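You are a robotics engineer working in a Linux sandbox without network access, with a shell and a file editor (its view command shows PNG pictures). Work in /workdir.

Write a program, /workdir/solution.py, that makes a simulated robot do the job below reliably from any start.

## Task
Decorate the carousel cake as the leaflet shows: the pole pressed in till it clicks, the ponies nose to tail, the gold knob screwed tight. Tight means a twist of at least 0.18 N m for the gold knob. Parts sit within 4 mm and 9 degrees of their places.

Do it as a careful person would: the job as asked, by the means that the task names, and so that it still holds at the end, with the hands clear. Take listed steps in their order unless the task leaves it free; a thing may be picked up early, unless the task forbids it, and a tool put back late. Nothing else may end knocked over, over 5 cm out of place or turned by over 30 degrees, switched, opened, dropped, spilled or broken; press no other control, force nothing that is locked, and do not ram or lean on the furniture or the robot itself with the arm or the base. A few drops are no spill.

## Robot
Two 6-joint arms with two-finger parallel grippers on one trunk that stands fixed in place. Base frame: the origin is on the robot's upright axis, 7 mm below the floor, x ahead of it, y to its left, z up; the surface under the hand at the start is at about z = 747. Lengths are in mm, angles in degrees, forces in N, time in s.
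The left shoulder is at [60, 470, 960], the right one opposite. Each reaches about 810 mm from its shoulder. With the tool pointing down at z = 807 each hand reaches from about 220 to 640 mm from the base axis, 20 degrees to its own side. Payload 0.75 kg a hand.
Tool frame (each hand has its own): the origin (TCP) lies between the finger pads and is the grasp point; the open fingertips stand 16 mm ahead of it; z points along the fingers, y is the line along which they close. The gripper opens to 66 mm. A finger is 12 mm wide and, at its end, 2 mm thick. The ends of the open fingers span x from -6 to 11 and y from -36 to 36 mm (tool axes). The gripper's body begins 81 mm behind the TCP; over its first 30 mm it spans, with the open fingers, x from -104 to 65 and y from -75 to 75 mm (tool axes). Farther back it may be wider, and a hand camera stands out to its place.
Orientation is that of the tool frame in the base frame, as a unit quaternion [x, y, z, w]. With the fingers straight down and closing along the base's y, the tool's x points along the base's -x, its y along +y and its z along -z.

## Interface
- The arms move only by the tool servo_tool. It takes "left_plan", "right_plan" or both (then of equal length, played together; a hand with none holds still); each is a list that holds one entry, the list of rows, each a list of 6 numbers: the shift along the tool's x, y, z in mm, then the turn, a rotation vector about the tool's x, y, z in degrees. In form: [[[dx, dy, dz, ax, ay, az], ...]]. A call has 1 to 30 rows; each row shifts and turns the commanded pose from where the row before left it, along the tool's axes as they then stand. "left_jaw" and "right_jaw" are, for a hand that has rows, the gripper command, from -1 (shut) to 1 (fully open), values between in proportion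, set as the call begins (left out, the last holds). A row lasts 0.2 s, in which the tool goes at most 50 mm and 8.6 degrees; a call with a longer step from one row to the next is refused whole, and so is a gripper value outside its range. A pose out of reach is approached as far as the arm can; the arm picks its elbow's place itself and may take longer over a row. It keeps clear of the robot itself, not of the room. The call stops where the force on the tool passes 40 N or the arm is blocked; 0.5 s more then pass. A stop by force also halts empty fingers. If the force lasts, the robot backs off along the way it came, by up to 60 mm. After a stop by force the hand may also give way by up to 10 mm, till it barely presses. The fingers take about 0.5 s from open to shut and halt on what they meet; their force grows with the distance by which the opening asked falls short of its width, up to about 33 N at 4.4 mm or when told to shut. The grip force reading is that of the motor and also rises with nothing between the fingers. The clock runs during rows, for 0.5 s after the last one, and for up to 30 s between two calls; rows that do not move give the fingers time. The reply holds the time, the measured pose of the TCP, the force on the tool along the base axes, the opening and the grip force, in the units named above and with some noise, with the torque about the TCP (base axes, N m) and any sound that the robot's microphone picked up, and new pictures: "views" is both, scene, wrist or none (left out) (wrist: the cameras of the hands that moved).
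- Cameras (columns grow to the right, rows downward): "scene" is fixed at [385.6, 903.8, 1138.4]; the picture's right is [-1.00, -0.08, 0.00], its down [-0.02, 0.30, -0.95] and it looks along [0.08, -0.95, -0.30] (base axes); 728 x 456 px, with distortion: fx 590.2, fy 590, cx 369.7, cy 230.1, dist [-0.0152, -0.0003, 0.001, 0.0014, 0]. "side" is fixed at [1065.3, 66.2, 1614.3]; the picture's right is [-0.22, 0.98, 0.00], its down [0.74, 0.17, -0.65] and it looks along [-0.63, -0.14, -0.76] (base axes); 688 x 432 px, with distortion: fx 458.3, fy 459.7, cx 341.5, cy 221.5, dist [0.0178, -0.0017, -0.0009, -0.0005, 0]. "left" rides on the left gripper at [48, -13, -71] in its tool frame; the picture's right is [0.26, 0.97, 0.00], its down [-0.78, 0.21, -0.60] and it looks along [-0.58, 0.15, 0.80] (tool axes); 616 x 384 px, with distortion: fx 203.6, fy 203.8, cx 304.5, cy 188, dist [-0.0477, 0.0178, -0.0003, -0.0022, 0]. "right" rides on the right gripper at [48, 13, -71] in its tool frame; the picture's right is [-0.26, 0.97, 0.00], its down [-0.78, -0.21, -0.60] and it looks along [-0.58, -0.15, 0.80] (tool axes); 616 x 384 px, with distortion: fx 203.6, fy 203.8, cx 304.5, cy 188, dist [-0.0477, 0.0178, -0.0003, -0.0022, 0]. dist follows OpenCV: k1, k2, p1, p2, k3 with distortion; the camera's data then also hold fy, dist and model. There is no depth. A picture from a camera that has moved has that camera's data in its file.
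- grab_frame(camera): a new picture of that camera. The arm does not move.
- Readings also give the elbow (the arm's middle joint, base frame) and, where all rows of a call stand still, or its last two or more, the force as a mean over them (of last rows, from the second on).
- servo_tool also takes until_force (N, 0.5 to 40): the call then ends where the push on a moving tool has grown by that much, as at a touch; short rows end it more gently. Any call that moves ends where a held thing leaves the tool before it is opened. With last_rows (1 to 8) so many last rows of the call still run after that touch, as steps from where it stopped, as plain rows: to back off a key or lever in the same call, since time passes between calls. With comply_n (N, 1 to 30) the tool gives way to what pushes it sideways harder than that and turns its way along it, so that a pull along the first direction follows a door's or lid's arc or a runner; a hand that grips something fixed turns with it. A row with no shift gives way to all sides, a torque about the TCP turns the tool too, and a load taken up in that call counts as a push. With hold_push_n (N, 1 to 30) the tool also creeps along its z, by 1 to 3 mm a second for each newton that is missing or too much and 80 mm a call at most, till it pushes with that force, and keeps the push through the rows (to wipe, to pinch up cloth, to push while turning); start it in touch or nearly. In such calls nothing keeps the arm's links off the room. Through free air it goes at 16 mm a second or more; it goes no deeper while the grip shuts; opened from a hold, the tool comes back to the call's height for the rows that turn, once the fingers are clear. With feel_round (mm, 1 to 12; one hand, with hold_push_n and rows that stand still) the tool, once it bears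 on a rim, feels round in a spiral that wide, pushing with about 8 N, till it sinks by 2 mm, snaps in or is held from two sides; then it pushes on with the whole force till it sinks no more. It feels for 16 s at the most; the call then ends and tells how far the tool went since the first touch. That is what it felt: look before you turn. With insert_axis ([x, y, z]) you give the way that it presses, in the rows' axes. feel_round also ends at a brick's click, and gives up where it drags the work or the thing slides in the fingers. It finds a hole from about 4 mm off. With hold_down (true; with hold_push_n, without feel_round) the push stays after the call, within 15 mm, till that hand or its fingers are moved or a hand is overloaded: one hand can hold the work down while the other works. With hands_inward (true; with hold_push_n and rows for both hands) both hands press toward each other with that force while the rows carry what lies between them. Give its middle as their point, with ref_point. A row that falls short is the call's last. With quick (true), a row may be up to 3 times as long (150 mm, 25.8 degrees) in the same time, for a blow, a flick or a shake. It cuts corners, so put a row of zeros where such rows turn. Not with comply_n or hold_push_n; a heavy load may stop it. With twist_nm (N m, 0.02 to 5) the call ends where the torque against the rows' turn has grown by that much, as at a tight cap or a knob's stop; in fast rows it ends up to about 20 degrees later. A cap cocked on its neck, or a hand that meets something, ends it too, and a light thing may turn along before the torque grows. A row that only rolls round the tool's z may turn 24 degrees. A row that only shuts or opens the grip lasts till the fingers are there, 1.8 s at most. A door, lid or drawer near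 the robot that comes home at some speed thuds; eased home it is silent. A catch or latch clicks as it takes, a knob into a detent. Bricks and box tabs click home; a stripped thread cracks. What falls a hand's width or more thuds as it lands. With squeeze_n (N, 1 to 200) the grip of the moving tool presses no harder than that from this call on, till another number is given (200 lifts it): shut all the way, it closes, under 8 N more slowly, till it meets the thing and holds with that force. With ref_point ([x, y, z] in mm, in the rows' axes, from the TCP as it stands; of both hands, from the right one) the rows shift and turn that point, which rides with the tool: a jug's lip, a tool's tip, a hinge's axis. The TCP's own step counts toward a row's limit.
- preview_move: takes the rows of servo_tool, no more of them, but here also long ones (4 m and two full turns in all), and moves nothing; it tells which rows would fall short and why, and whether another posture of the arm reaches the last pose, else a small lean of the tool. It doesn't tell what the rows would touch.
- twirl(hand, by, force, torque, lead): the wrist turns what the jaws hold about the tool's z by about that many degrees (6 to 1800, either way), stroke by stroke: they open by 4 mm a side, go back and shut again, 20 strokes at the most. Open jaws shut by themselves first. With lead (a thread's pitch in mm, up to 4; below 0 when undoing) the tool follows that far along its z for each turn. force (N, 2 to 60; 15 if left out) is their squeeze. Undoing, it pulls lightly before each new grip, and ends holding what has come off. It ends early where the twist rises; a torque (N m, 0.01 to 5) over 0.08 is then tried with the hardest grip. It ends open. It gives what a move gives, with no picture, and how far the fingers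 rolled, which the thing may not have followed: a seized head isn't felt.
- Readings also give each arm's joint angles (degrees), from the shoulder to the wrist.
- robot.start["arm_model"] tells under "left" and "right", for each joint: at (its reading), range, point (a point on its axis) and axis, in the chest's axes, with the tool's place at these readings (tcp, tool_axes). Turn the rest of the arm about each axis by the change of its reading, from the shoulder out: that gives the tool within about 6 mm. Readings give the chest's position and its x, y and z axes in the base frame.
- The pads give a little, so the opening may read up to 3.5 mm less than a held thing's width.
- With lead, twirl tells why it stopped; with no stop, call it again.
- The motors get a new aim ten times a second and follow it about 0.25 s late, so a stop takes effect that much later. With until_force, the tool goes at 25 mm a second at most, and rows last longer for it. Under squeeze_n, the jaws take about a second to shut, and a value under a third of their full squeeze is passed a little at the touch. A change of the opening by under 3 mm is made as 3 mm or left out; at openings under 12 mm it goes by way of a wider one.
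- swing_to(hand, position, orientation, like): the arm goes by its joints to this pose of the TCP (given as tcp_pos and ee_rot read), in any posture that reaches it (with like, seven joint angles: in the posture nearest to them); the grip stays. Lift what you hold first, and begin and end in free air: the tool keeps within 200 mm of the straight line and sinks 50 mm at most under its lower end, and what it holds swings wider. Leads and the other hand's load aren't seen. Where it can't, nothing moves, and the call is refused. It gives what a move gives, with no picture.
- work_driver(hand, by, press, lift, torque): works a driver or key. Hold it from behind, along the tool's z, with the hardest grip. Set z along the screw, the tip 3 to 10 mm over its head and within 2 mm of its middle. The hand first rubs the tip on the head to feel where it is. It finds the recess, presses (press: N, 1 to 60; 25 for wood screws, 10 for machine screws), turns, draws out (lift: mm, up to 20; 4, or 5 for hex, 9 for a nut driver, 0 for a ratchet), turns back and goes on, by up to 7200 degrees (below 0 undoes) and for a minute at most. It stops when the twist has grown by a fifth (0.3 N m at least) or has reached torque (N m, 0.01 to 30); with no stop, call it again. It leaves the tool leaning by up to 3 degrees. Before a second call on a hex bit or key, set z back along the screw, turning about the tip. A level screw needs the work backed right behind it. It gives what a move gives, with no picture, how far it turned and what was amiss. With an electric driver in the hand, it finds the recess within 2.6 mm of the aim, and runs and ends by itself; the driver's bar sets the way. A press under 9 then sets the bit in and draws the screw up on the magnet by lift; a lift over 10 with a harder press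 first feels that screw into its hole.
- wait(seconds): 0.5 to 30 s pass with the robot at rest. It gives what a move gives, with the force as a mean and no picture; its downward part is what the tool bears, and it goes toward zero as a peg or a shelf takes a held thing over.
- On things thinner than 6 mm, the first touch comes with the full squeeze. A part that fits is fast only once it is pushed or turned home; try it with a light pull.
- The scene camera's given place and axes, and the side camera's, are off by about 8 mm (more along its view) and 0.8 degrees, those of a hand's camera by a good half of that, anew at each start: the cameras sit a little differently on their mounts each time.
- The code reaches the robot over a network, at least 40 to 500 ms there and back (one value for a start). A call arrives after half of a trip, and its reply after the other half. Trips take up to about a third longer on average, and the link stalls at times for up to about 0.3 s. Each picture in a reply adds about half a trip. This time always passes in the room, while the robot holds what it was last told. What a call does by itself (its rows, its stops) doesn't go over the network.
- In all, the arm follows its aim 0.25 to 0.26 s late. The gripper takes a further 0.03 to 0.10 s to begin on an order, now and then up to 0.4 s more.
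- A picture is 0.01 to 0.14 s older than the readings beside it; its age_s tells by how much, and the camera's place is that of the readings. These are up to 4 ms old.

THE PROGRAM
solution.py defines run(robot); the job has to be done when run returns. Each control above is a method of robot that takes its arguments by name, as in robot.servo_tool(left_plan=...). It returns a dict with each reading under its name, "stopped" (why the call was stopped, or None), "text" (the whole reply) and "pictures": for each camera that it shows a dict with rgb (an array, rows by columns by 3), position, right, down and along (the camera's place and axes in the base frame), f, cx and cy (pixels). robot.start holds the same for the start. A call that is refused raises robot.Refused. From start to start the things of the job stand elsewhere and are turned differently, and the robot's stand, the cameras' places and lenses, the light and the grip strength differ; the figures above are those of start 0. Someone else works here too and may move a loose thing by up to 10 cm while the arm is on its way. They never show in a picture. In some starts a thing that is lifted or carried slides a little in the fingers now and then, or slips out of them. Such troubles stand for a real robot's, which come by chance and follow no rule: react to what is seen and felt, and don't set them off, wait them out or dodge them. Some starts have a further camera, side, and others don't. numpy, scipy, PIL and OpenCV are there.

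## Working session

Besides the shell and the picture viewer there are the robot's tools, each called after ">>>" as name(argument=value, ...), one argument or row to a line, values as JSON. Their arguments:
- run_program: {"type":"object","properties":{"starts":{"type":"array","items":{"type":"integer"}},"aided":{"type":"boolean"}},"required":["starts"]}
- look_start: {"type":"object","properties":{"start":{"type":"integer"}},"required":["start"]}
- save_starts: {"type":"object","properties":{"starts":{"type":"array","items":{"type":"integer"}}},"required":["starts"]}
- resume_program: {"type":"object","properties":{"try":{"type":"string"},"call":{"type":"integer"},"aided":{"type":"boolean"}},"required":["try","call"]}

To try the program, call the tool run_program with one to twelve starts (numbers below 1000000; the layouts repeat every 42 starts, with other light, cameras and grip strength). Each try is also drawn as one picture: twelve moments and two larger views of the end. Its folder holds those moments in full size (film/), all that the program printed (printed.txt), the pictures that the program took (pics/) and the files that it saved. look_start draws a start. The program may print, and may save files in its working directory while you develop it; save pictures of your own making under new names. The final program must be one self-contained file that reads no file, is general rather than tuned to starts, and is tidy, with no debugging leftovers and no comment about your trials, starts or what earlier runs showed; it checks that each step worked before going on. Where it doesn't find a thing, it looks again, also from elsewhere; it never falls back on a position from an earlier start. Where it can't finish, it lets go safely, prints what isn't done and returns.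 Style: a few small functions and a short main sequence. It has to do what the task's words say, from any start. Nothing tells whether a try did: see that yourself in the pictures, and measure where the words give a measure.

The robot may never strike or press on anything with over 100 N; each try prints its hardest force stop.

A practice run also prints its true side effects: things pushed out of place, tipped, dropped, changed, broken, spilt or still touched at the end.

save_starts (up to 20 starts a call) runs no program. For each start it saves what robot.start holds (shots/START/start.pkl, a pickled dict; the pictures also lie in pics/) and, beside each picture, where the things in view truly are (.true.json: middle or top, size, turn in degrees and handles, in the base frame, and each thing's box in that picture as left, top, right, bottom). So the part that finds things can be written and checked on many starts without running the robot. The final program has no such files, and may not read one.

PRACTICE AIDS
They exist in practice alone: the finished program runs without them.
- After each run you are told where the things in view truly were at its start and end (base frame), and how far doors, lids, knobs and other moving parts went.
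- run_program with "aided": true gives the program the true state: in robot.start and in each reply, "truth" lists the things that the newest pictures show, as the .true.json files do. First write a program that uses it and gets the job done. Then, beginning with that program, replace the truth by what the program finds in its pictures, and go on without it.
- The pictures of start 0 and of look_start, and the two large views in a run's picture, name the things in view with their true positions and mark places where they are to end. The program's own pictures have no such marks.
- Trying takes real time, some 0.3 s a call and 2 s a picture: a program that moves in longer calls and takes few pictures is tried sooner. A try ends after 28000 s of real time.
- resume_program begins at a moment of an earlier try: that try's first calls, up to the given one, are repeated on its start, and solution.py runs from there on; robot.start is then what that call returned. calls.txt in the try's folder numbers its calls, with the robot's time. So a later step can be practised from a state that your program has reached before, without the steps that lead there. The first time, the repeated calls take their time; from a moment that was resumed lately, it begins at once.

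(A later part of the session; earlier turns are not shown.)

```bash
cd /workdir && cat src/a_* src/b_*
```

```text
"""Decorates the carousel cake as its leaflet shows.

The arms calibrate themselves from their hand cameras, find each part by fitting its shape to the pictures,
set it in place and look whether it sits. Lengths are in mm, angles in degrees, poses are 4x4 matrices.
"""
from contextlib import suppress
from dataclasses import dataclass
from functools import cached_property, lru_cache
from itertools import combinations

import cv2
import numpy as np
from numpy.linalg import inv, norm
from scipy import ndimage
from scipy.spatial import KDTree
from scipy.spatial.transform import Rotation

# ---------------------------------------------------------------- poses and kinematics

UP = np.array([0.0, 0.0, 1.0])
UPPER_ARM, ELBOW_OFFSET, FOREARM, HAND = 300.0, 59.5, 300.0, 199.8
JOINT_LOW = np.array([-120, -60, 26, -150, 12, -166])
JOINT_HIGH = np.array([120, 66, 168, 150, 120, 166])


def sin(angle):
    return np.sin(np.radians(angle))


def cos(angle):
    return np.cos(np.radians(angle))


def atan2(y, x):
    return np.degrees(np.arctan2(y, x))


def wrap(angle, period=360):
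    return (angle + period / 2) % period - period / 2


def unit(vectors):
    return vectors / (norm(vectors, axis=-1, keepdims=True) + 1e-12)


def shift(x=0.0, y=0.0, z=0.0):
    pose = np.eye(4)
    pose[:3, 3] = x, y, z
    return pose


def turn(axis, angle):
    i, j = {"x": (1, 2), "y": (2, 0), "z": (0, 1)}[axis]
    pose = np.tile(np.eye(4), np.shape(angle) + (1, 1))
    pose[..., i, i] = pose[..., j, j] = cos(angle)
    pose[..., j, i], pose[..., i, j] = sin(angle), -sin(angle)
    return pose


def from_row(row):
    """The pose for a shift and a rotation vector."""
    pose = shift(*row[:3])
    pose[:3, :3] = cv2.Rodrigues(np.radians(row[3:6]))[0]
    return pose


def to_row(pose):
    return np.r_[pose[:3, 3], Rotation.from_matrix(pose[:3, :3]).as_rotvec(degrees=True)]


def apply(pose, points):
    return np.asarray(points, float) @ pose[:3, :3].T + pose[:3, 3]


def upright(point, yaw=0.0):
    return shift(*point) @ turn("z", yaw)


def yaw_of(pose):
    return atan2(pose[1, 0], pose[0, 0])


def tilt_of(pose):
    return atan2(norm(pose[:2, 2]), pose[2, 2])


def between(start, end, share):
    return start @ from_row(to_row(inv(start) @ end) * share)


def camera_pose(picture):
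    pose = shift(*picture["position"])
    pose[:3, :3] = Rotation.from_matrix(np.c_[picture["right"], picture["down"], picture["along"]]).as_matrix()
    return pose


def pointing(azimuth, lean, roll=0.0):
    """The tool pointing down, its fingers leaning toward the azimuth."""
    return turn("z", azimuth) @ turn("y", 180 - np.asarray(lean)) @ turn("z", roll)


def link_poses(joints):
    """The poses of the forearm (at the elbow) and of the tool, seen from the shoulder."""
    q = np.moveaxis(np.asarray(joints, float), -1, 0)
    elbow = turn("z", q[0]) @ turn("y", q[1]) @ shift(ELBOW_OFFSET, 0, UPPER_ARM) @ turn("y", q[2]) @ turn("z", q[3])
    return elbow, elbow @ shift(z=FOREARM) @ turn("y", q[4]) @ turn("z", q[5]) @ shift(z=HAND)


def solve_joints(tools):
    """The joint angles for one or many tool poses; NaN where they are out of reach."""
    wrist = tools[..., :3, 3] - HAND * tools[..., :3, 2]
    upper, offset = np.hypot(UPPER_ARM, ELBOW_OFFSET), atan2(ELBOW_OFFSET, UPPER_ARM)
    stretch = ((wrist ** 2).sum(-1) - upper ** 2 - FOREARM ** 2) / (2 * upper * FOREARM)
    bend = np.degrees(np.arccos(np.where(abs(stretch) <= 1, stretch, np.nan)))
    waist = atan2(wrist[..., 1], wrist[..., 0])
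    lift = (atan2(norm(wrist[..., :2], axis=-1), wrist[..., 2]) - offset
            - atan2(FOREARM * sin(bend), upper + FOREARM * stretch))
    rest = np.swapaxes(turn("z", waist) @ turn("y", lift + bend + offset), -1, -2) @ tools
    return np.stack([waist, lift, bend + offset, atan2(rest[..., 1, 2], rest[..., 0, 2]),
                     atan2(norm(rest[..., :2, 2], axis=-1), rest[..., 2, 2]),
                     atan2(rest[..., 2, 1], -rest[..., 2, 0])], -1)


def joint_margin(joints):
    return np.nan_to_num(np.minimum(joints - JOINT_LOW, JOINT_HIGH - joints).min(-1), nan=-99)


def within_reach(tool, reach):
    """The pose, drawn level toward the shoulder as far as the wrist needs to lie within that distance."""
    wrist = tool[:3, 3] - HAND * tool[:3, 2]
    excess = norm(wrist[:2]) - np.sqrt(max(reach ** 2 - wrist[2] ** 2, 0))
    return shift(*-max(excess, 0) * unit(wrist[:2])) @ tool


# ---------------------------------------------------------------- shapes

# Mean and spread of each colour: log brightness, log red/green, log green/blue.
PALETTE = {
    "unknown": (4.6, 0.0, 0.0, 9, 9, 9),
    "table": (4.72, -0.36, 0.02, 0.40, 0.10, 0.07),
    "hand": (4.0, 0.0, 0.04, 0.45, 0.08, 0.10),
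    "finger": (4.0, 0.0, 0.04, 0.45, 0.08, 0.10),
    "hole": (4.0, 0.1, 0.1, 0.60, 0.30, 0.30),
    "white": (5.4, 0.0, 0.03, 0.30, 0.06, 0.07),
    "grey": (4.95, 0.02, 0.06, 0.50, 0.06, 0.08),
    "gold": (4.3, 0.2, 0.75, 0.45, 0.20, 0.25),
    "board": (4.7, 0.28, 0.82, 0.35, 0.08, 0.15),
    "cake": (4.9, 0.2, 0.45, 0.60, 0.25, 0.22),
    "ring": (5.1, 0.14, 0.38, 0.30, 0.08, 0.18),
    "wood": (4.9, 0.23, 0.42, 0.35, 0.08, 0.13),
    "yellow": (4.9, 0.12, 1.05, 0.35, 0.07, 0.25),
    "pink": (5.15, 0.33, -0.18, 0.35, 0.14, 0.08),
    "sugar": (5.35, 0.1, -0.05, 0.30, 0.18, 0.11),
    "brown": (4.35, 0.45, 0.5, 0.45, 0.15, 0.2),
    "red": (4.65, 1.05, -0.12, 0.40, 0.25, 0.12),
    "sky": (5.15, -0.27, -0.13, 0.25, 0.08, 0.05),
    "blue": (4.7, -0.55, -0.50, 0.45, 0.18, 0.15),
}
COLOUR = {name: index for index, name in enumerate(PALETTE)}
COLOUR_MEAN, COLOUR_SPREAD = np.hsplit(np.array(list(PALETTE.values()), np.float32), 2)


def circle(radius, z, sides=24, at=(0, 0), phase=0.0):
    angles = np.arange(sides) * 360 / sides + phase
    return np.c_[at[0] + radius * cos(angles), at[1] + radius * sin(angles), np.full(sides, z)]


def drum(colour, radius, low, high, top_radius=None, **how):
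    return colour, circle(radius, low, **how), circle(top_radius or radius, high, **how)


def rectangle(x0, x1, y0, y1, z):
    return np.array([[x0, y0, z], [x1, y0, z], [x1, y1, z], [x0, y1, z]], float)


def box(colour, x0, x1, y0, y1, low, high):
    return colour, rectangle(x0, x1, y0, y1, low), rectangle(x0, x1, y0, y1, high)


def plate(colour, thickness, *outline):
    """An upright plate with this outline in x and z."""
    return (colour, *(np.array([[x, side * thickness / 2, z] for x, z in outline]) for side in (-1, 1)))


class Shape:
    """Convex coloured solids, each spanned between two loops of points, with samples along their edges."""

    def __init__(self, solids, spacing=1.5):
        planes, edges, self.first_plane = [], [], []
        for colour, low, high in solids:
            count, middle = len(low), (low.mean(0) + high.mean(0)) / 2
            corners = [(low[i], low[i - 1], high[i]) for i in range(count)] + [low[:3], high[:3]]
            normals = unit(np.array([np.cross(b - a, c - a) for a, b, c in corners]))
            anchors = np.array([corner[0] for corner in corners])
            normals *= np.sign((normals * (anchors - middle)).sum(1))[:, None]
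            self.first_plane.append(len(planes))
            planes += list(np.c_[normals, (normals * anchors).sum(1)])
            for i in range(count):
                for a, b, other in ((low[i], low[i - 1], count), (high[i], high[i - 1], count + 1),
                                    (low[i], high[i], (i + 1) % count)):
                    steps = int(norm(b - a) / spacing) + 1
                    edges += [(a + (b - a) * (k + 0.5) / steps, unit(b - a), normals[i], normals[other])
                              for k in range(steps)]
        self.planes, self.sharp = np.array(planes, np.float32), np.ones(len(edges), bool)
        self.points, self.tangents, *self.faces = np.array(edges).transpose(1, 0, 2)
        self.colours = np.array([COLOUR[solid[0]] for solid in solids])
        self.corners = [np.r_[low, high] for _, low, high in solids]
        self.middle, self.size = (self.points.min(0) + self.points.max(0)) / 2, np.ptp(self.points, axis=0)
        self.radius = norm(self.points - self.middle, axis=1).max() + spacing

    def cast(self, origin, rays):
        """For each ray the distance to the first solid that it meets, and that solid's colour."""
        distance, colour = np.full(len(rays), np.inf), np.zeros(len(rays), int)
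        near = norm(np.cross(self.middle - origin, rays), axis=1) < self.radius
        if near.any():
            slope = rays[near].astype(np.float32) @ self.planes[:, :3].T + np.float32(1e-12)
            reach = (self.planes[:, 3] - self.planes[:, :3] @ origin.astype(np.float32)) / slope
            enter = np.maximum.reduceat(np.where(slope < 0, reach, 0), self.first_plane, axis=1)
            leave = np.minimum.reduceat(np.where(slope > 0, reach, np.inf), self.first_plane, axis=1)
            enter[enter > leave] = np.inf
            distance[near], colour[near] = enter.min(1), self.colours[enter.argmin(1)]
        return distance, colour

    def top_view(self, pose, step):
        """Seen from above on a grid round the pose: the points met (NaN heights beside it) and their colours."""
        size = (self.radius + norm(self.middle)) // step + 4
        grid = np.dstack(np.meshgrid(*[np.arange(-size, size + 1) * step] * 2, 0.0, indexing="ij")) + pose[:3, 3]
        eye = pose[:3, 3] + 2e4 * UP
        rays = unit(grid.reshape(-1, 3) - eye)
        distance, colour = self.cast(apply(inv(pose), eye), rays @ pose[:3, :3])
        grid[..., 2] = np.where(distance < np.inf, eye[2] + distance * rays[:, 2], np.nan).reshape(grid.shape[:2])
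        return grid, colour.reshape(grid.shape[:2])

    @cached_property
    def cloud(self):
        """Points on its edges and upper faces."""
        step = 4 + self.radius / 60
        points = np.r_[self.points, self.top_view(np.eye(4), step)[0].reshape(-1, 3)]
        points = points[np.isfinite(points[:, 2])]
        return points[np.unique(points // step, axis=0, return_index=True)[1]]

    def gaps(self, points, limit):
        """For each solid, how far at least all the points lie outside it, up to the limit."""
        points = points[(abs(points - self.middle) < self.size / 2 + limit).all(1)].astype(np.float32)
        heights = self.planes[:, :3] @ points.T - self.planes[:, 3:]
        return np.array([part.max(0).min(initial=limit) for part in np.split(heights, self.first_plane[1:])])


@lru_cache(maxsize=None)
def hand_shape(opening, camera_side=0):
    """The fingers, the gripper and the wrist in the tool's frame; with a side, the hand camera too."""
    solids = []
    for side in (-1, 1):
        loops = [rectangle(x0, x1, side * (opening / 2 + inner), side * (opening / 2 + outer), z)
                 for x0, x1, inner, outer, z in ((-3, 7.5, 0, 2.5, 16), (-8.5, 13, 0, 8, 0), (-28, 31, 4, 25, -45),
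                                                 (-24, 24, 5, 26, -81))]
        solids += lofted("hand", loops)
    solids += [box("hand", -36, 32, -75, 75, -104, -81), box("hand", -45, 28, -38, 38, -235, -104),
               box("hand", -120, -70, -25, 25, -140, -88), box("hand", -70, -45, -22, 22, -140, -112)]
    if camera_side:
        solids.append(box("hand", 32, 68, -25 * camera_side, -camera_side, -88, -70))
    return Shape(solids, spacing=12)


def lofted(colour, loops):
    return [(colour, low, high) for low, high in zip(loops, loops[1:])]


def cake_shape():
    solids = [drum("board", 141.5, 0, BOARD, sides=48), drum("grey", 13, 40, 90)]
    section = [(r, 0, z) for r, z in ((22, BOARD), (94, BOARD), (104, 30), (104, 50), (96, 68), (79, 81), (58, 83),
                                      (38, 74), (22, 52))]
    solids += lofted("cake", [apply(turn("z", angle), section) for angle in range(0, 361, 20)])
    for ring in RINGS:
        solids += [drum("ring", 17.7, BOARD, 16.5, at=ring, sides=12),
                   drum("board", 13.1, 16.5, 16.55, at=ring, sides=12)]
    shape = Shape(solids)
    radii = norm(shape.points[:, :2], axis=1)
    shape.sharp = (radii > 105) | (radii < 20) & (shape.points[:, 2] > 65)   # the sponge has no exact outline
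    return shape


def deck_shape():
    return Shape([drum("sky", 74, 0, 4, sides=48), drum("sky", 12, 4, 16), drum("hole", 5.5, 16, 16.05)]
                 + [drum("gold", 7.1, 4, 17, at=socket, sides=16) for socket in SOCKETS])


def canopy_shape():
    solids = [drum("white", 78, 0, 7.5, sides=32), drum("white", 78, 7.5, 21.7, 12, sides=32),
              drum("white", 12, 21.7, 36), drum("hole", 5.5, 36, 36.05)]
    section = [[12.05, 0, 21.75], [78.05, 0, 7.55], [78.05, 0, 0], [12.05, 0, 0]]
    for stripe in range(0, 360, 45):
        solids += lofted("red", [apply(turn("z", stripe + angle), section) for angle in (0, 11.25, 22.5)])
    return Shape(solids)


def pony_shape():
    return Shape([
        drum("gold", 2.45, 0, 80, sides=12),
        plate("sugar", 11, (-16, 42.5), (-12.4, 46.4), (8.5, 46.2), (12, 42.5), (12.6, 35), (9.4, 33), (-12, 32.8),
              (-14.8, 35)),
        plate("sugar", 8.3, (-15.2, 35.8), (-9.6, 31.7), (-15.7, 24.1), (-18.6, 25.1)),
        plate("sugar", 8.3, (8.1, 32.1), (13.3, 35.1), (17.2, 26.8), (15, 25.2)),
        plate("sugar", 8.1, (4, 45.3), (12.8, 40), (16, 55), (12, 59.8)),
        plate("sugar", 8.1, (12.8, 61.3), (21.7, 51.3), (20.2, 48), (12.8, 52.8)),
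        plate("red", 11.9, (-6.7, 47), (4.4, 47), (3.3, 39), (-5.5, 39)),
        plate("brown", 5, (-15.7, 45.4), (-21.2, 42), (-20.8, 33.7), (-14.9, 34.5)),
        plate("brown", 5, (2.7, 47), (8.5, 58.5), (11.5, 58.5), (6, 47))])


def holder_shape(x, y, height, holes, radius):
    return Shape([box("wood", -x, x, -y, y, 0, height)]
                 + [drum("hole", radius, height, height + 0.05, at=hole, sides=12) for hole in holes], spacing=3)


def meringue_shape(colour):
    return Shape(lofted(colour, [circle(r, z, 16) for r, z in ((11, 0), (12, 7), (11.1, 15), (6.2, 22), (0.8, 29))]))


@dataclass(eq=False)
class Kind:
    """A sort of thing, and how it is handled. Its frame has the origin at the middle of its foot."""
    name: str
    shape: Shape
    period: float = 0       # the least turn after which it looks the same; 0 if it is round
    grips: tuple = ()       # the heights down to which the fingertips may reach to grip it, the best first
    width: float = 0        # its width there
    depth: float = 0        # how far it goes into or onto its place
    squeeze: float = 200
    spins: tuple = ()       # turns to try when it is looked for, since it spins easily

    @property
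    def stands(self):
        """Whether it can stand on the bare table."""
        return self.width > 20

    @property
    def wide(self):
        """Whether it hides what is under it from the hand that holds it."""
        return self.shape.size[0] > 100


FINGERTIPS = Shape([("finger", rectangle(-3, 7.5, side * 33, side * 35.5, 16),
                     rectangle(-5.7, 10.2, side * 33, side * 38.2, 8)) for side in (-1, 1)], spacing=0.7)
FOREARM_SHAPE = Shape([box("hand", -30, 30, -35, 35, -30, FOREARM + 25)], spacing=15)
BOARD = 12.0
RINGS = circle(122.4, BOARD, 8, phase=22.5)
SOCKETS = circle(54, 4, 6)
PONY_SEATS = [upright(socket, 60 * number + 90) for number, socket in enumerate(SOCKETS)]
RACK_HOLES = [(x, y, 4) for x in (-28, 28) for y in (78, 0, -78)]
BLOCK_HOLES = circle(28, 4, 2)

PLINTH = Kind("robot's plinth", Shape([box("hand", 110, 190, -600, 600, 790, 835)], spacing=10))
CAKE = Kind("cake", cake_shape(), 45, (77,), 26)
LEAFLET = Kind("leaflet", Shape([plate("white", 422, (0, 0), (154, 267), (157, 265), (4, 0))], spacing=6), 360)
RACK = Kind("rack", holder_shape(48, 108.5, 19, RACK_HOLES, 3), 180)
BLOCK = Kind("block", holder_shape(55, 26, 31, BLOCK_HOLES, 3), 180)
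PINK_MERINGUE = Kind("pink meringue", meringue_shape("pink"), 0, (5.5,), 24, 3, 5)
YELLOW_MERINGUE = Kind("yellow meringue", meringue_shape("yellow"), 0, (5.5,), 24, 3, 5)
POLE = Kind("pole", Shape([drum("white", 5, 0, 170), drum("white", 12, 22, 34)]), 0, (37,), 10, 22)
DECK = Kind("deck", deck_shape(), 60, (6.5,), 24, 136, spins=(-15, 15, 30))
BARREL = Kind("barrel", Shape([drum("white", 15, 0, 72), drum("hole", 5.5, -0.05, 72.05)]
                              + [drum("gold", 15.1, z - 1.3, z + 1.3) for z in (6.5, 36, 65.5)]), 0, (50, 36), 30, 120)
PINK_PONY = Kind("pink pony", pony_shape(), 360, (64,), 5, 13)
WHITE_PONY = Kind("white pony", pony_shape(), 360, (64,), 5, 13)
CANOPY = Kind("canopy", canopy_shape(), 45, (24,), 24, 48, spins=(-15, 15))
KNOB = Kind("knob", Shape([drum("gold", 13.8, 0, 13.5), drum("gold", 8, 13.5, 27.5)]), 0, (3,), 27, 6)
FLAG = Kind("flag", Shape([drum("white", 2.5, 0, 54, sides=12), plate("blue", 2, (2, 34), (27, 44), (2, 54))]),
            360, (36,), 5, 14, spins=(-25, 25, -50, 50))

KIT = ([CAKE, LEAFLET, DECK, CANOPY, RACK, BLOCK, BARREL, KNOB, POLE, FLAG]
       + [PINK_PONY, WHITE_PONY] * 3 + [PINK_MERINGUE, YELLOW_MERINGUE] * 4)
PONIES = WHITE_PONY, PINK_PONY
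HOLES = {POLE: {BLOCK: BLOCK_HOLES + 5 * UP}, FLAG: {BLOCK: BLOCK_HOLES},
         **dict.fromkeys(PONIES, {RACK: RACK_HOLES, DECK: SOCKETS})}
```

```bash
cd /workdir && cat src/c_* src/e_*
```

```text
# ---------------------------------------------------------------- seeing

class View:
    """One picture of a hand camera; pose is the camera's, blockers are the robot's shapes with their poses."""

    def __init__(self, picture, pose=None, blockers=()):
        self.rgb, self.pose, self.blockers = picture["rgb"], pose, list(blockers)
        self.focus = np.array([picture["f"], picture.get("fy", picture["f"])])
        self.centre = np.array([picture["cx"], picture["cy"]]) - 0.5
        self.lens = np.array(picture.get("dist", np.zeros(5)), float)
        self.cast = np.zeros(3, np.float32)
        tones = self.tones(np.dstack(np.meshgrid(*(np.arange(0, size, 6) for size in self.rgb.shape[1::-1]))))
        table = tones[colour_misfit(tones, COLOUR["table"]) < 6] - COLOUR_MEAN[COLOUR["table"]]
        self.cast = np.median(np.r_[table, np.zeros((60, 3), np.float32)], axis=0)

    def project(self, points):
        return self.project_local((points - self.pose[:3, 3]) @ self.pose[:3, :3])

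    def project_local(self, points):
        depth = np.maximum(points[..., 2], 0.3 * norm(points, axis=-1))
        x, y = points[..., 0] / depth, points[..., 1] / depth
        k1, k2, p1, p2, k3 = self.lens
        square = x * x + y * y
        gain = 1 + square * (k1 + square * (k2 + square * k3))
        return np.stack([x * gain + 2 * p1 * x * y + p2 * (square + 2 * x * x),
                         y * gain + 2 * p2 * x * y + p1 * (square + 2 * y * y)], -1) * self.focus + self.centre

    def shows(self, pixels, border=4):
        return ((pixels > border) & (pixels < np.array(self.rgb.shape[1::-1]) - 1 - border)).all(-1)

    def uncovered(self, bodies):
        """A mask of the pixels on which none of the bodies (shape, pose) falls."""
        mask = np.ones(self.rgb.shape[:2], np.uint8)
        for shape, pose in bodies:
            for corners in shape.corners:
                cv2.fillConvexPoly(mask, cv2.convexHull(self.project(apply(pose, corners)).round().astype(np.int32)), 0)
        return cv2.erode(mask, None)

    def sample(self, pixels):
        """The picture's values at a two-dimensional array of pixels."""
        return cv2.remap(self.rgb, pixels.astype(np.float32), None, cv2.INTER_LINEAR,
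                         borderMode=cv2.BORDER_REPLICATE).astype(np.float32)

    def tones(self, pixels):
        """Like sample, in the palette's terms."""
        mix = np.array([[1 / 3, 1, 0], [1 / 3, -1, 1], [1 / 3, 0, -1]], np.float32)
        return np.log(self.sample(pixels) + 12) @ mix - self.cast


def colour_misfit(tones, colour):
    return (((tones - COLOUR_MEAN[colour]) / COLOUR_SPREAD[colour]) ** 2).sum(-1)


def likeness(tones, colour):
    return 1 / (1 + (colour_misfit(tones, colour) / 12) ** 2)


def trace(view, bodies, points, table):
    """Distance and colour of what the camera sees toward each point, among the bodies (shape, pose)."""
    origin = view.pose[:3, 3]
    rays = unit(points - origin)
    distance = (table - origin[2]) / np.minimum(rays[:, 2], -1e-6)
    behind = norm((origin + rays * distance[:, None] - points)[:, :2], axis=1)
    colour = np.where(behind < 120, COLOUR["table"], COLOUR["unknown"])
    distance += 20
    for shape, pose in bodies + view.blockers:
        reach, tint = shape.cast((origin - pose[:3, 3]) @ pose[:3, :3], rays @ pose[:3, :3])
        colour, distance = np.where(reach < distance, tint, colour), np.minimum(reach, distance)
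    return distance, colour


class Outline:
    """The colour edges that a shape at a pose should show in a view."""

    def __init__(self, view, shape, pose, others, table, most=260):
        self.view = view
        sight = shape.points - apply(inv(pose), view.pose[:3, 3])
        rim = (sight * shape.faces[0]).sum(1) * (sight * shape.faces[1]).sum(1) < 0
        pixels = view.project(apply(pose, shape.points))
        chosen = np.flatnonzero(rim & shape.sharp & view.shows(pixels))
        chosen = chosen[np.sort(np.unique(pixels[chosen] // 2 @ [1, 1000], return_index=True)[1])]
        chosen = chosen[::len(chosen) // (3 * most) + 1]
        points, depth = apply(pose, shape.points[chosen]), norm(sight[chosen], axis=1)
        tangents = shape.tangents[chosen] @ pose[:3, :3].T
        aside = unit(np.cross(points - view.pose[:3, 3], tangents)) * depth[:, None] * 1.4 / view.focus[0]
        reach, colours = trace(view, others + [(shape, pose)], np.r_[points - aside, points + aside,
                                                                     points - aside / 8, points + aside / 8], table)
        reach, colours = reach.reshape(4, -1), colours.reshape(4, -1)
        by_hand = (colours == COLOUR["hand"]) & (reach < depth + 3)
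        colours = np.where(colours == COLOUR["hand"], COLOUR["unknown"], colours)
        good = ((colours[0] != colours[1]) & (colours[:2] == colours[2:]).all(0) & ~by_hand.any(0)
                & (reach[2:].max(0) > depth - 1))
        good = np.flatnonzero(good)[::good.sum() // most + 1]
        normals = unit(view.project(points + 0.1 * tangents) - pixels[chosen]) @ [[0, 1], [-1, 0]]
        normals *= np.sign((normals * (view.project(points + aside) - pixels[chosen])).sum(1))[:, None]
        self.points, self.normals, self.colours = shape.points[chosen][good], normals[good], colours[:2, good]

    def pixels(self, pose):
        return self.view.project(apply(pose, self.points))

    def strength(self, pixels, gap):
        """How much the picture looks like each edge at these pixels (tries by edges by 2), from 0 to 1."""
        first, second = self.colours
        before, after = (self.view.tones(pixels + side * gap * self.normals) for side in (-1, 1))
        swapped = (np.sqrt(colour_misfit(after, first)) + np.sqrt(colour_misfit(before, second))
                   - np.sqrt(colour_misfit(before, first)) - np.sqrt(colour_misfit(after, second)))
        contrast = np.tanh(norm(before - after, axis=-1) / 0.2)
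        return likeness(before, first) * likeness(after, second) * contrast * np.clip(swapped / 2.5, 0, 1)

    def measure(self, pose, span):
        """For each edge: how far along its normal it is seen, how clearly, and which side is the brighter."""
        steps = np.arange(-span - 2, span + 2.1, 0.5)
        pixels = self.pixels(pose) + steps[:, None, None] * self.normals
        score = self.strength(pixels, 1.5)
        values = ndimage.gaussian_filter1d(self.view.sample(pixels), 1.2, axis=0, order=1, mode="nearest")
        slope = norm(values, axis=-1)
        peak = (slope >= np.roll(slope, 1, 0)) & (slope > np.roll(slope, -1, 0)) & (abs(steps) <= span)[:, None]
        best = (score * peak * np.sqrt(slope) * np.exp(-0.5 * (steps[:, None] / span) ** 2)).argmax(0)
        each = np.arange(len(best))
        left, top, right = (slope[best + k, each] for k in (-1, 0, 1))
        offset = steps[best] + 0.25 * np.clip((right - left) / (2 * top - left - right + 1e-6), -1, 1)
        return offset, (score * peak)[best, each], np.tanh(values[best, each].sum(1) / 10)


def search_pose(outlines, posed, guess, spread, rng):
    """Random search, narrowing round by round, for the change of pose that lays the outlines on edges."""
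    for scale, gap in ((1.0, 3.0), (0.45, 2.0), (0.2, 1.5)):
        tries = guess + np.r_[np.zeros((1, 6)), rng.normal(size=(350, 6))] * spread * scale
        poses = np.array([posed(change) for change in tries])
        score = -0.004 * ((tries / spread) ** 2).sum(1) * sum(len(outline.points) for outline in outlines)
        for outline in outlines:
            points = outline.points @ poses[:, :3, :3].transpose(0, 2, 1) + poses[:, None, :3, 3]
            score += outline.strength(outline.view.project(points), gap).sum(1)
        guess = tries[score.argmax()]
    return guess


def refine_pose(outlines, posed, guess, spread, span):
    """One robust least-squares step; each view may also be shifted a little and its bright things swollen."""
    matrix, vector, hits = np.diag(spread ** -2.0), -guess / spread ** 2, []
    for outline in outlines:
        offset, clarity, brighter = outline.measure(posed(guess), span)
        base = outline.pixels(posed(guess))
        slopes = [((outline.pixels(posed(guess + 0.01 * axis)) - base) * outline.normals).sum(1) / 0.01
                  for axis in np.eye(6)]
        slopes = np.c_[np.transpose(slopes), outline.normals, brighter]
        weight = clarity / (1 + (2.5 * offset / span) ** 2) / 0.7 ** 2
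        full, pull = slopes.T @ (slopes * weight[:, None]), slopes.T @ (weight * offset)
        leak = full[:6, 6:] @ inv(full[6:, 6:] + np.eye(3) / 0.3 ** 2)
        matrix, vector = matrix + full[:6, :6] - leak @ full[6:, :6], vector + pull[:6] - leak @ pull[6:]
        hits += list((clarity > 0.15) & (abs(offset) < 1.3))
    return guess + np.linalg.solve(matrix, vector), np.sum(hits) / (len(hits) + 4)


def fit_shape(shape, pose, spread, views, others, table, frame=None):
    """Fit a shape to the views near a pose. spread: how far it may lie off, along and about the frame's axes.

    Gives the pose and the share of its edges that were seen there.
    """
    frame = upright(pose[:3, 3]) if frame is None else frame
    spread, local = np.maximum(spread, 1e-3), inv(frame) @ pose
    guess, seen, rng = np.zeros(6), 0.0, np.random.default_rng(0)

    def posed(change):
        return frame @ from_row(change) @ local

    for spans in ((), (4, 3, 3), (2.5, 2, 2, 2)):
        outlines = [Outline(view, shape, posed(guess), others, table, 260 if spans else 90) for view in views]
        outlines = [outline for outline in outlines if len(outline.points) > 5]
        if not spans:
            guess = search_pose(outlines, posed, guess, spread, rng)
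        for span in spans:
            guess, seen = refine_pose(outlines, posed, guess, spread, span)
    return posed(guess), seen


# ---------------------------------------------------------------- calibration

# Place of the tool, azimuth and lean, mirrored for the right hand.
SURVEY = [(250, 80, 1020, 0, 3), (330, 180, 1000, -35, 25), (410, 140, 1000, -40, 4), (470, 210, 1010, -105, 10),
          (480, 320, 1000, 0, -8), (400, 240, 1010, 70, 12), (520, 480, 1000, -10, -5), (470, 560, 1000, -80, 25),
          (330, 330, 1040, -40, 48), (250, 380, 1010, 5, 3)]


def features(view):
    """The directions (camera axes) and descriptors of the small features in a view."""
    def ray(pixels):
        flat = (pixels - [340, 240]) / 600
        square = (flat ** 2).sum(-1, keepdims=True)
        return np.concatenate([2 * flat, 1 - square], -1) / (1 + square)

    source = view.project_local(ray(np.dstack(np.meshgrid(np.arange(680.0), np.arange(480.0)))))
    grey = cv2.remap(cv2.cvtColor(view.rgb, cv2.COLOR_RGB2GRAY), source.astype(np.float32), None, cv2.INTER_CUBIC,
                     borderMode=cv2.BORDER_REPLICATE)
    sift = cv2.SIFT_create(2000, contrastThreshold=0.012, enable_precise_upscale=True)
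    spots, looks = sift.detectAndCompute(grey, view.shows(source).astype(np.uint8))
    small = np.array([spot.size < 9 for spot in spots])
    return ray(np.array([spot.pt for spot in spots]))[small], np.sqrt(looks / looks.sum(1)[:, None])[small]


def match_features(views):
    """Rows of two view numbers and the two directions in which they show the same feature of the room."""
    found, rows = [features(view) for view in views], []
    for (i, (rays, looks)), (j, (other_rays, other_looks)) in combinations(enumerate(found), 2):
        similar = looks @ other_looks.T
        each, partner = np.arange(len(looks)), similar.argmax(1)
        mutual, best = similar.argmax(0)[partner] == each, similar[each, partner]
        similar[each, partner] = 0
        on_hand = norm(rays - other_rays[partner], axis=1) < 0.02
        good = mutual & (1 - best < 0.6 * (1 - similar.max(1))) & ~on_hand
        rows.append(np.c_[np.full((good.sum(), 2), [i, j]), rays[good], other_rays[partner[good]]])
    return np.concatenate(rows)


def calibrate(arms, readings, views):
    """Find the arms' faults that make the lines of sight to each feature meet; readings and views go by arm."""
    matches = match_features(sum(views, []))
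    first, second = matches[:, :2].T.astype(int)

    def misses(faults):
        cameras = np.concatenate(list(map(Arm.camera_at, arms, readings, np.split(faults, 2))))
        one = np.einsum("nij,nj->ni", cameras[first, :3, :3], matches[:, 2:5])
        two = np.einsum("nij,nj->ni", cameras[second, :3, :3], matches[:, 5:])
        base = cameras[first, :3, 3] - cameras[second, :3, 3]
        across, other = np.cross(base, one), np.cross(base, two)
        return views[0][0].focus[0] * (across * two).sum(1) / np.sqrt((across ** 2 + other ** 2).sum(1))

    spread = np.tile(FAULT_SPREAD, 2)
    faults = 0 * spread
    for scale in (10, 8, 6, 4, 3, 2, 1.5, 1, 0.7, 0.5, 0.4) + (0.3,) * 6:
        miss = misses(faults)
        slopes = np.transpose([(misses(faults + 1e-4 * axis) - miss) / 1e-4 for axis in np.eye(len(faults))])
        weight = 1 / (scale + miss ** 2 / (4 * scale)) ** 2
        matrix = slopes.T @ (slopes * weight[:, None]) + np.diag(spread ** -2.0)
        faults -= np.linalg.solve(matrix, slopes.T @ (weight * miss) + faults / spread ** 2)
    return np.split(faults, 2)


def adopt_faults(arm, faults, readings, views):
    """Take on the faults, measure where the fingertips are, and give the views their true poses."""
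    for view in views:
        view.pose, view.blockers = arm.mount @ from_row(faults), []
    arm.faults, arm.tips = faults, fit_shape(FINGERTIPS, np.eye(4), [1, 1, 2, 0, 0, 0], views, [], -1e4)[0]
    for view, reading in zip(views, readings):
        view.pose = arm.camera_at(reading, faults)
        view.blockers = arm.bodies(reading + joint_error(faults, reading), arm.opening, False)


def lookouts(arm, aside=0, higher=0):
    return [arm.solve_nearest(shift(x, arm.side * y - 60 + aside, z + higher) @ pointing(arm.side * azimuth, lean))
            for x, y, z, azimuth, lean in SURVEY]


def survey(arms):
    """Look over the table with both hands from high up, calibrate them, and give the views."""
    readings, views = np.zeros((2, len(SURVEY), 6)), [[], []]
    for arm in arms[::-1]:
        arm.sweep([HOME])
    for index, arm in enumerate(arms):
        for number, joints in enumerate(lookouts(arm)):
            arm.sweep([joints])
            views[index].append(arm.snap())
            readings[index, number] = arm.reading
        arm.sweep([HOME])
    for share in zip(arms, calibrate(arms, readings, views), readings, views):
        adopt_faults(*share)
    return sum(views, [])
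```

```bash
cd /workdir && cat src/f_* src/g_* src/h_*
```

```text
# ---------------------------------------------------------------- finding the things

GRID = 4.0
CLEARLY_SEEN, FAINTLY_SEEN = 0.58, 0.36
REDNESS = np.array([0, 1, -1])
WORK_AREA = (170, -820), (960, 680)


@dataclass(eq=False)
class Thing:
    kind: Kind
    pose: np.ndarray
    base: "Thing" = None    # what it stands in or on
    height: float = 0.0     # at which its foot rests there
    lost: bool = False
    done: bool = False

    @property
    def place(self):
        return self.pose[:3, 3]

    def is_at(self, pose):
        """Whether it stands there, however it is turned. A thing that goes in deep is centred by its place."""
        error = inv(pose) @ self.pose
        return norm(error[:3, 3]) < (7 if self.kind.depth > 5 else 3.5) and tilt_of(error) < 12

    def turn_to(self, pose):
        """The least turn after which it looks as it would at that pose."""
        return wrap(yaw_of(inv(self.pose) @ pose), self.kind.period or 1)

    def pose_like(self, pose):
        """Of the poses at which it looks as it does now, the one nearest to that pose."""
        return self.pose @ turn("z", yaw_of(inv(self.pose) @ pose) - self.turn_to(pose))


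class Mosaic:
    """The views laid together from above: how much each spot at a height over the table has a colour."""

    def __init__(self, views, known, table, low, high):
        self.masks, self.layers = {view: view.uncovered(known) for view in views}, {}
        self.grid = np.dstack(np.meshgrid(*map(np.arange, low, high, (GRID, GRID)), table, indexing="ij"))

    def layer(self, height, colour):
        if (height, colour) not in self.layers:
            total, count = 0.0, 0.7
            for view, mask in self.masks.items():
                pixels = view.project(self.grid + height * UP).astype(np.float32)
                tones = view.tones(pixels)
                weight = cv2.remap(mask, pixels, None, cv2.INTER_NEAREST) * (1 - likeness(tones, COLOUR["hand"]))
                total, count = total + weight * likeness(tones, colour) ** 2, count + weight
            self.layers[height, colour] = total / count
        return self.layers[height, colour]

    def match(self, shape, pose):
        """For each spot, how much more the shape's colours show within its outline than round it."""
        points, colours = shape.top_view(pose, GRID)
        met, rise = np.isfinite(points[..., 2]), 8 * (1 + shape.radius // 100)
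        distance, nearest = ndimage.distance_transform_edt(~met, return_indices=True)
        heights, colours = np.round(points[..., 2][tuple(nearest)] / rise) * rise, colours[tuple(nearest)]
        marks, halo = met & (colours != COLOUR["unknown"]), ~met & (distance < 3.5)
        kernel = (marks / marks.sum() - halo / halo.sum()).astype(np.float32)
        return sum(cv2.filter2D(self.layer(height, colour), -1, kernel * (heights == height) * (colours == colour))
                   for height, colour in set(zip(heights[marks], colours[marks])))

    def candidates(self, shape, postures, count):
        """The likeliest poses of the shape."""
        scores = np.array([self.match(shape, pose) for pose in postures])
        best = scores.max(0)
        for _ in range(count):
            i, j = np.unravel_index(best.argmax(), best.shape)
            yield shift(*self.grid[i, j]) @ postures[scores[:, i, j].argmax()]
            best[norm(self.grid - self.grid[i, j], axis=-1) < 20] = 0

    def table_spots(self):
        """Points on the table top, well inside its edges."""
        patches = ndimage.label(ndimage.binary_opening(self.layer(0, COLOUR["table"]) > 0.4, iterations=2))[0]
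        cells = np.argwhere(patches.T == np.bincount(patches[patches > 0]).argmax())
        top = cv2.fillConvexPoly(np.zeros(patches.shape, np.uint8), cv2.convexHull(cells.astype(np.int32)), 1)
        return self.grid[::3, ::3][ndimage.binary_erosion(top, iterations=8)[::3, ::3]]


def postures(kind):
    """The ways in which a thing may stand on the table, and those in which it may lie there."""
    standing = [] if kind in HOLES else [np.eye(4)]
    lying = [turn("x", roll) @ shift(z=-kind.shape.middle[2]) for roll in (90, -90)[:1 + bool(kind.period)]]
    lying = [shift(z=kind.shape.size[1] / 2) @ pose for pose in lying if kind.grips and not kind.wide]
    step = min(30, 900 / kind.shape.radius) + 3
    return ([turn("z", yaw) @ pose for pose in standing for yaw in np.arange(0, kind.period or 1, step)],
            [turn("z", yaw) @ pose for pose in lying for yaw in np.arange(0, 360, step / 2)])


class Scene:
    """Where the arms, the table and the things on it are."""

    def __init__(self, arms):
        self.arms, self.ground, self.table, self.spots = arms, Thing(PLINTH, np.eye(4)), 742.0, None
        self.things = [self.ground] + [Thing(kind, np.eye(4), lost=True) for kind in KIT]

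    def __getitem__(self, kind):
        return next(thing for thing in self.things if thing.kind is kind)

    def on(self, base):
        return [thing for thing in self.things if thing.base is base]

    def bodies(self, *but):
        return [(thing.kind.shape, thing.pose) for thing in self.things if not thing.lost and thing not in but]

    def other(self, arm):
        return self.arms[arm is self.arms[0]]

    def cloud(self, *but):
        return np.concatenate([apply(pose, shape.cloud) for shape, pose in self.bodies(*but)])

    def look(self, arm):
        view, other = arm.snap(), self.other(arm)
        view.blockers += other.bodies(other.joints, other.opening)
        if arm.held:
            self.move(arm.held, arm.tool @ arm.grip)
        return view

    def locate(self, thing, views, spread, frame=None):
        """Correct a thing's pose from the views, if need be by a wider search. False if they do not show it."""
        start, others, needed = thing.pose, self.bodies(thing), FAINTLY_SEEN
        for spin, scale in [(spin, 1) for spin in (0, *thing.kind.spins)] + [(0, 2.5)]:
            if scale == 1 or needed < CLEARLY_SEEN + 0.1:
                pose, seen = fit_shape(thing.kind.shape, start @ turn("z", spin), np.multiply(spread, scale), views,
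                                       others, self.table, frame)
                if seen > needed:
                    self.move(thing, pose)
                    needed = seen + 0.1
        return needed > FAINTLY_SEEN

    def move(self, thing, pose):
        """Give a thing a new pose; what stands on it goes along."""
        for other in self.on(thing):
            self.move(other, pose @ inv(thing.pose) @ other.pose)
        thing.pose = pose

    def put(self, thing, base, seat):
        """Note that a thing is at this pose in the frame of its base."""
        self.move(thing, base.pose @ seat)
        thing.base, thing.height, thing.lost = base, base.height + seat[2, 3], False

    def vacant(self, thing, pose):
        middle = apply(pose, thing.kind.shape.middle)
        return all(norm(apply(other, shape.middle) - middle) > 12 for shape, other in self.bodies(thing))

    def best_fit(self, thing, poses, spread, views):
        """The best of the fits that begin at these poses; None unless the views bear it out."""
        fits = [fit_shape(thing.kind.shape, pose, spread, views, self.bodies(thing), self.table)
                for pose in poses if self.vacant(thing, pose)]
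        fits = [(pose, seen) for pose, seen in fits
                if seen > CLEARLY_SEEN and self.vacant(thing, pose) and right_tint(thing.kind, pose, views)]
        return max(fits, key=lambda fit: fit[1])[0] if fits else None

    def try_poses(self, thing, base, poses, spread, views):
        pose = self.best_fit(thing, poses, spread, views) if thing.lost else None
        if pose is not None:
            self.put(thing, base, inv(base.pose) @ pose)


def right_tint(kind, pose, views):
    """False for a pony at whose pose the views show sugar of the other colour."""
    if kind not in PONIES:
        return True
    points = apply(pose, [[(-11, 0, 41), (8, 0, 38), (11, 0, 49), (15, 0, 55)]])
    tones = np.concatenate([view.tones(view.project(points))[view.shows(view.project(points))] for view in views])
    pink = np.average(tones @ REDNESS, weights=likeness(tones, COLOUR["sugar"]) ** 2) > 0.12
    return pink == (kind is PINK_PONY)


def search_holes(scene, thing, views):
    spread = [1.5, 1.5, 1, 2.5, 2.5, 20 * bool(thing.kind.period)]
    for kind, holes in HOLES[thing.kind].items():
        for hole in holes:
            poses = [scene[kind].pose @ upright(hole, yaw + 30) for yaw in np.arange(0, thing.kind.period or 1, 60)]
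            scene.try_poses(thing, scene[kind], poses, spread, views)


def search_table(scene, thing, views):
    kind, mosaic = thing.kind, Mosaic(views, scene.bodies(), scene.table, *WORK_AREA)
    spreads = [5, 5, 8 if kind is CAKE else 1.5, 0, 0, 5 * bool(kind.period)], [5, 5, 1.5, 3, 3, 5]
    for poses, spread in zip(postures(kind), spreads):
        if thing.lost and poses:
            scene.try_poses(thing, scene.ground, mosaic.candidates(kind.shape, poses, 6), spread, views)


def search_cake(scene, views):
    """Find the cake, keeping its rings' numbers, and take the table's height from it."""
    cake, before = scene[CAKE], scene[CAKE].pose
    search_table(scene, cake, views)
    if not cake.lost:
        scene.move(cake, cake.pose_like(before))
        scene.table = cake.place[2]
        scene.spots = Mosaic(views, [], scene.table, *WORK_AREA).table_spots()


def search(scene, views):
    """Look in the views for the things that are lost. Gives those that still are."""
    if scene[CAKE].lost:
        search_cake(scene, views)
    for thing in scene.things:
        if thing.lost and thing.kind in HOLES:
            search_holes(scene, thing, views)
        if thing.lost and thing.kind is not CAKE:
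            search_table(scene, thing, views)
    return [thing for thing in scene.things if thing.lost]


def saddle_misfit(scene, pose, views):
    """With the deck at this pose, how badly the red saddles of the ponies set on it agree with the views."""
    scene.move(scene[DECK], pose)
    bodies = scene.bodies(*[pony for pony in scene.on(scene[DECK]) if not pony.done])
    region, misfit = np.mgrid[-9:9:3, -9:10:3, 39:50:5].reshape(3, -1).T, 0
    points = np.array([apply(pose @ seat, region) for seat in PONY_SEATS])
    for view in views:
        pixels, colours = view.project(points), trace(view, bodies, points.reshape(-1, 3), scene.table)[1]
        seen, expected = (np.sqrt((red & view.shows(pixels)).sum(1) + 1) for red in
                          (view.tones(pixels) @ REDNESS > 0.4, colours.reshape(6, -1) == COLOUR["red"]))
        misfit += (np.where(seen < expected, 1, 0.08) * (seen - expected) ** 2).sum()   # other things are red too
    return misfit


def follow_deck(scene, views):
    """See by the ponies on it whether the deck has spun on by whole sockets."""
    start = scene[DECK].pose
    spin = min(range(-180, 180, 60),
               key=lambda angle: saddle_misfit(scene, start @ turn("z", angle), views) + np.sqrt(abs(angle) / 2))
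    scene.move(scene[DECK], start @ turn("z", spin))


# ---------------------------------------------------------------- planning

PAD = np.array([2.25, 0.0, 11.0])
SPARE, HOPELESS, TURN_STEP = 10, 25, 7.5
AZIMUTHS, LEANS = np.arange(0, 360, TURN_STEP), np.arange(-21, 71, 7)


def crowding(bodies, points, table, margin):
    """A cost that is 0 while the bodies keep that margin from the points and the table, and great if they touch."""
    gaps = np.concatenate([np.r_[shape.gaps(apply(inv(pose), points), margin),
                                 min((shape.points @ pose[2, :3]).min() + pose[2, 3] - table, margin)]
                           for shape, pose in bodies])
    return ((1 - gaps / margin) ** 2).sum() + 10 * np.maximum(1 - gaps, 0).sum()


def strain(joints):
    """A cost for joint angles near or past their limits."""
    margin = joint_margin(joints)
    return np.where(margin < 0, np.inf, (np.maximum(20 - margin, 0) / 12) ** 2 + (joints[..., 3] / 150) ** 2)


@lru_cache(maxsize=None)
def grips_on(kind):
    """The tool's poses in the frame of a gripped thing, by height, lean and azimuth."""
    return np.array([[shift(z=height + 5 * cos(lean) + 5 * abs(sin(lean))) @ pointing(AZIMUTHS, lean) @ shift(*-PAD)
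                      for lean in LEANS] for height in kind.grips])


def unseen(arm, tools, point, bodies):
    """For each pose of the tool, whether the point is out of its camera's picture or behind one of the bodies."""
    cameras = tools @ arm.mount
    x, y, z = np.moveaxis(inv(cameras)[..., :3, :] @ [*point, 1], -1, 0)
    hidden, sights = (abs(x) > 1.3 * z) | (abs(y) > 0.78 * z), cameras[..., :3, 3].reshape(-1, 3) - point
    for shape, pose in bodies:
        reach = shape.cast(apply(inv(pose), point), unit(sights) @ pose[:3, :3])[0]
        hidden |= (reach < norm(sights, axis=1)).reshape(z.shape)
    return hidden


@lru_cache(maxsize=None)
def own_costs(kind, arm):
    """How awkward each grip is on a thing by itself.

    A thin thing should not hide its foot and its hole from the camera, nor be turned by the fingers as they shut.
    """
    grips, cloud = grips_on(kind), kind.shape.cloud
    costs, sides = np.zeros(grips.shape[:3]), cloud[norm(cloud[:, :2], axis=1) > kind.width]
    for index in np.ndindex(costs.shape):
        costs[index] = crowding([(hand_shape(kind.width + SPARE, arm.side), grips[index])], cloud, -np.inf, 12)
        if not kind.stands:
            eye = (grips[index] @ arm.mount)[:3, 3]
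            costs[index] += 2 * (kind.shape.cast(eye, unit(np.outer([3, -12], UP) - eye))[0] < norm(eye) - 18).sum()
            costs[index] += 2 * (crowding([(hand_shape(kind.width), grips[index])], sides, -np.inf, 1) > 7)
    return costs - costs.min() + ((LEANS[:, None] - 15) / 60) ** 2 + 0.2 * np.arange(len(grips))[:, None, None]


def place_costs(scene, arm, thing, pose, rise):
    """How awkward each grip is for the arm, with the thing at that pose and risen above it."""
    tools, points = pose @ grips_on(thing.kind), scene.cloud(thing)
    joints, points = arm.solve(tools), points[norm(points - pose[:3, 3], axis=1) < 400]
    costs = np.maximum(strain(joints), strain(arm.solve(shift(z=rise) @ tools)))
    for index in zip(*np.nonzero(costs + own_costs(thing.kind, arm) < HOPELESS)):
        costs[index] += crowding(arm.bodies(joints[index], thing.kind.width + SPARE), points, scene.table, 12)
    return costs


def entry_costs(scene, arm, thing, pose):
    """A cost for each grip with which the hand would not see the hole or the pin for a thing at that pose."""
    kind, mouth = thing.kind, pose @ shift(z=thing.kind.depth + 2)
    hidden = unseen(arm, mouth @ shift(z=10) @ grips_on(kind), mouth[:3, 3], scene.bodies(thing))
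    return hidden * 6 * (kind.depth > 5 and not kind.wide)


def obstacles(scene, arm):
    other = scene.other(arm)
    return np.concatenate([scene.cloud(arm.held)] + [apply(pose, shape.cloud)
                                                     for shape, pose in other.bodies(other.joints, other.opening)])


def travel(scene, arm, goal, opening=None):
    """Go to these joint angles by the route that keeps the hand and its load best clear of everything."""
    points, width = obstacles(scene, arm), opening or arm.opening

    def raised(joints, height):
        tool = arm.tool_at(joints)
        joints = arm.solve_nearest(shift(z=max(scene.table + height - tool[2, 3], 0)) @ tool, 600)
        return np.clip(joints, JOINT_LOW - 3, JOINT_HIGH + 3)

    def cost(route):
        total = 0
        for start, end in zip([arm.joints] + route, route):
            for joints in stretch(start, end, 20, 8):
                load = [(arm.held.kind.shape, arm.tool_at(joints) @ arm.grip)] if arm.held else []
                total += 0.02 + crowding(arm.bodies(joints, width) + load, points, scene.table, 30)
        return total

    routes = [[raised(arm.joints, height), *detour, raised(goal, height), goal]
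              for height in (130, 190, 250, 310, 370, 430) for detour in ([], [raised(HOME, height)])]
    arm.sweep(min([[goal]] + routes, key=cost), **(arm.jaw(opening) if opening else {}))


def free_spots(scene, thing):
    """Poses on the table, clear of everything else, at which a thing can change hands."""
    room = KDTree(scene.cloud(thing)[:, :2]).query(scene.spots[:, :2])[0] - thing.kind.shape.size[0] / 2
    spots, room = scene.spots[room > 12], room[room > 12]
    spans = np.array([norm((spots - arm.stand[:3, 3])[:, :2], axis=1) for arm in scene.arms])
    best = {(np.max(spans + [[bias], [-bias]], axis=0) - 2 * np.minimum(room, 60)).argmin() for bias in (-70, 0, 70)}
    return [upright(spots[index]) for index in best]


def by_yaw(costs):
    """From costs by arm, station, height, lean and azimuth: those by arm, station, yaw of the thing and grip."""
    rolled = [np.roll(costs, -yaw, -1).reshape(2, len(costs[0]), -1) for yaw in range(len(AZIMUTHS))]
    return np.stack(rolled, 2).astype(np.float32)


def move_costs(costs, entries, own, station, yaw):
    """From a station and yaw of the thing: the cost of one move, by arm, end station, end yaw and grip.

    A move within a station turns the thing where it stands, so the grip must suit every yaw on the way.
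    """
    ends, half = costs + entries + 1, len(AZIMUTHS) // 2
    ahead, behind = np.split(np.roll(costs[:, station], -yaw, 1), [half], axis=1)
    arcs = [np.maximum.accumulate(ahead, 1), np.maximum.accumulate(behind[:, ::-1], 1)[:, ::-1]]
    ends[:, station] = np.roll(np.concatenate(arcs, 1) + abs(wrap(AZIMUTHS))[:, None] / 200, yaw, 1)
    return ends + (own + costs[:, station, yaw] + 1.5)[:, None, None]


def best_moves(scene, thing, stations, goal):
    """The least cost of moving a thing from the first station (base, pose) to the goal, and the first move."""
    kind = thing.kind
    own = np.array([own_costs(kind, arm).ravel() for arm in scene.arms], np.float32)
    costs = by_yaw([[place_costs(scene, arm, thing, pose, kind.depth + 6 if number == goal else 25)
                     for number, (_, pose) in enumerate(stations)] for arm in scene.arms])
    entries = by_yaw([[entry_costs(scene, arm, thing, pose) for _, pose in stations] for arm in scene.arms])
    steps = np.array([[move_costs(costs, entries, own, station, yaw).min((0, 3)) for yaw in range(len(AZIMUTHS))]
                      for station in range(len(stations))])
    remaining = np.full(steps.shape[:2], np.inf)
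    remaining[goal, AZIMUTHS % (kind.period or TURN_STEP) == 0] = 0
    for _ in range(3):
        remaining = np.minimum(remaining, (steps + remaining).min((2, 3)))
    yaw = round(yaw_of(inv(stations[0][1]) @ thing.pose) / TURN_STEP)
    total = move_costs(costs, entries, own, 0, yaw) + remaining[..., None]
    arm, station, yaw, grip = np.unravel_index(total.argmin(), total.shape)
    base, pose = stations[station]
    return total.min(), (scene.arms[arm], grips_on(kind).reshape(-1, 4, 4)[grip], base, pose @ turn("z", AZIMUTHS[yaw]))


def next_move(scene, thing, base, goal, relays):
    """Arm, grip, base and pose for the next move of a thing on its way to the goal."""
    stations = [(thing.base, thing.pose)] * (not thing.is_at(goal)) + [(base, goal)]
    cost, move = best_moves(scene, thing, stations, len(stations) - 1)
    if cost > 7:
        spots = [(scene.ground, spot) for spot in free_spots(scene, thing) if thing.kind.stands]
        spots += [(base, base.pose @ seat) for seat in relays]
        cost, move = best_moves(scene, thing, stations + spots, len(stations) - 1)
    if cost > 2 * HOPELESS:
        raise Trouble(f"no hand can bring the {thing.kind.name} to its place")
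    return move
```

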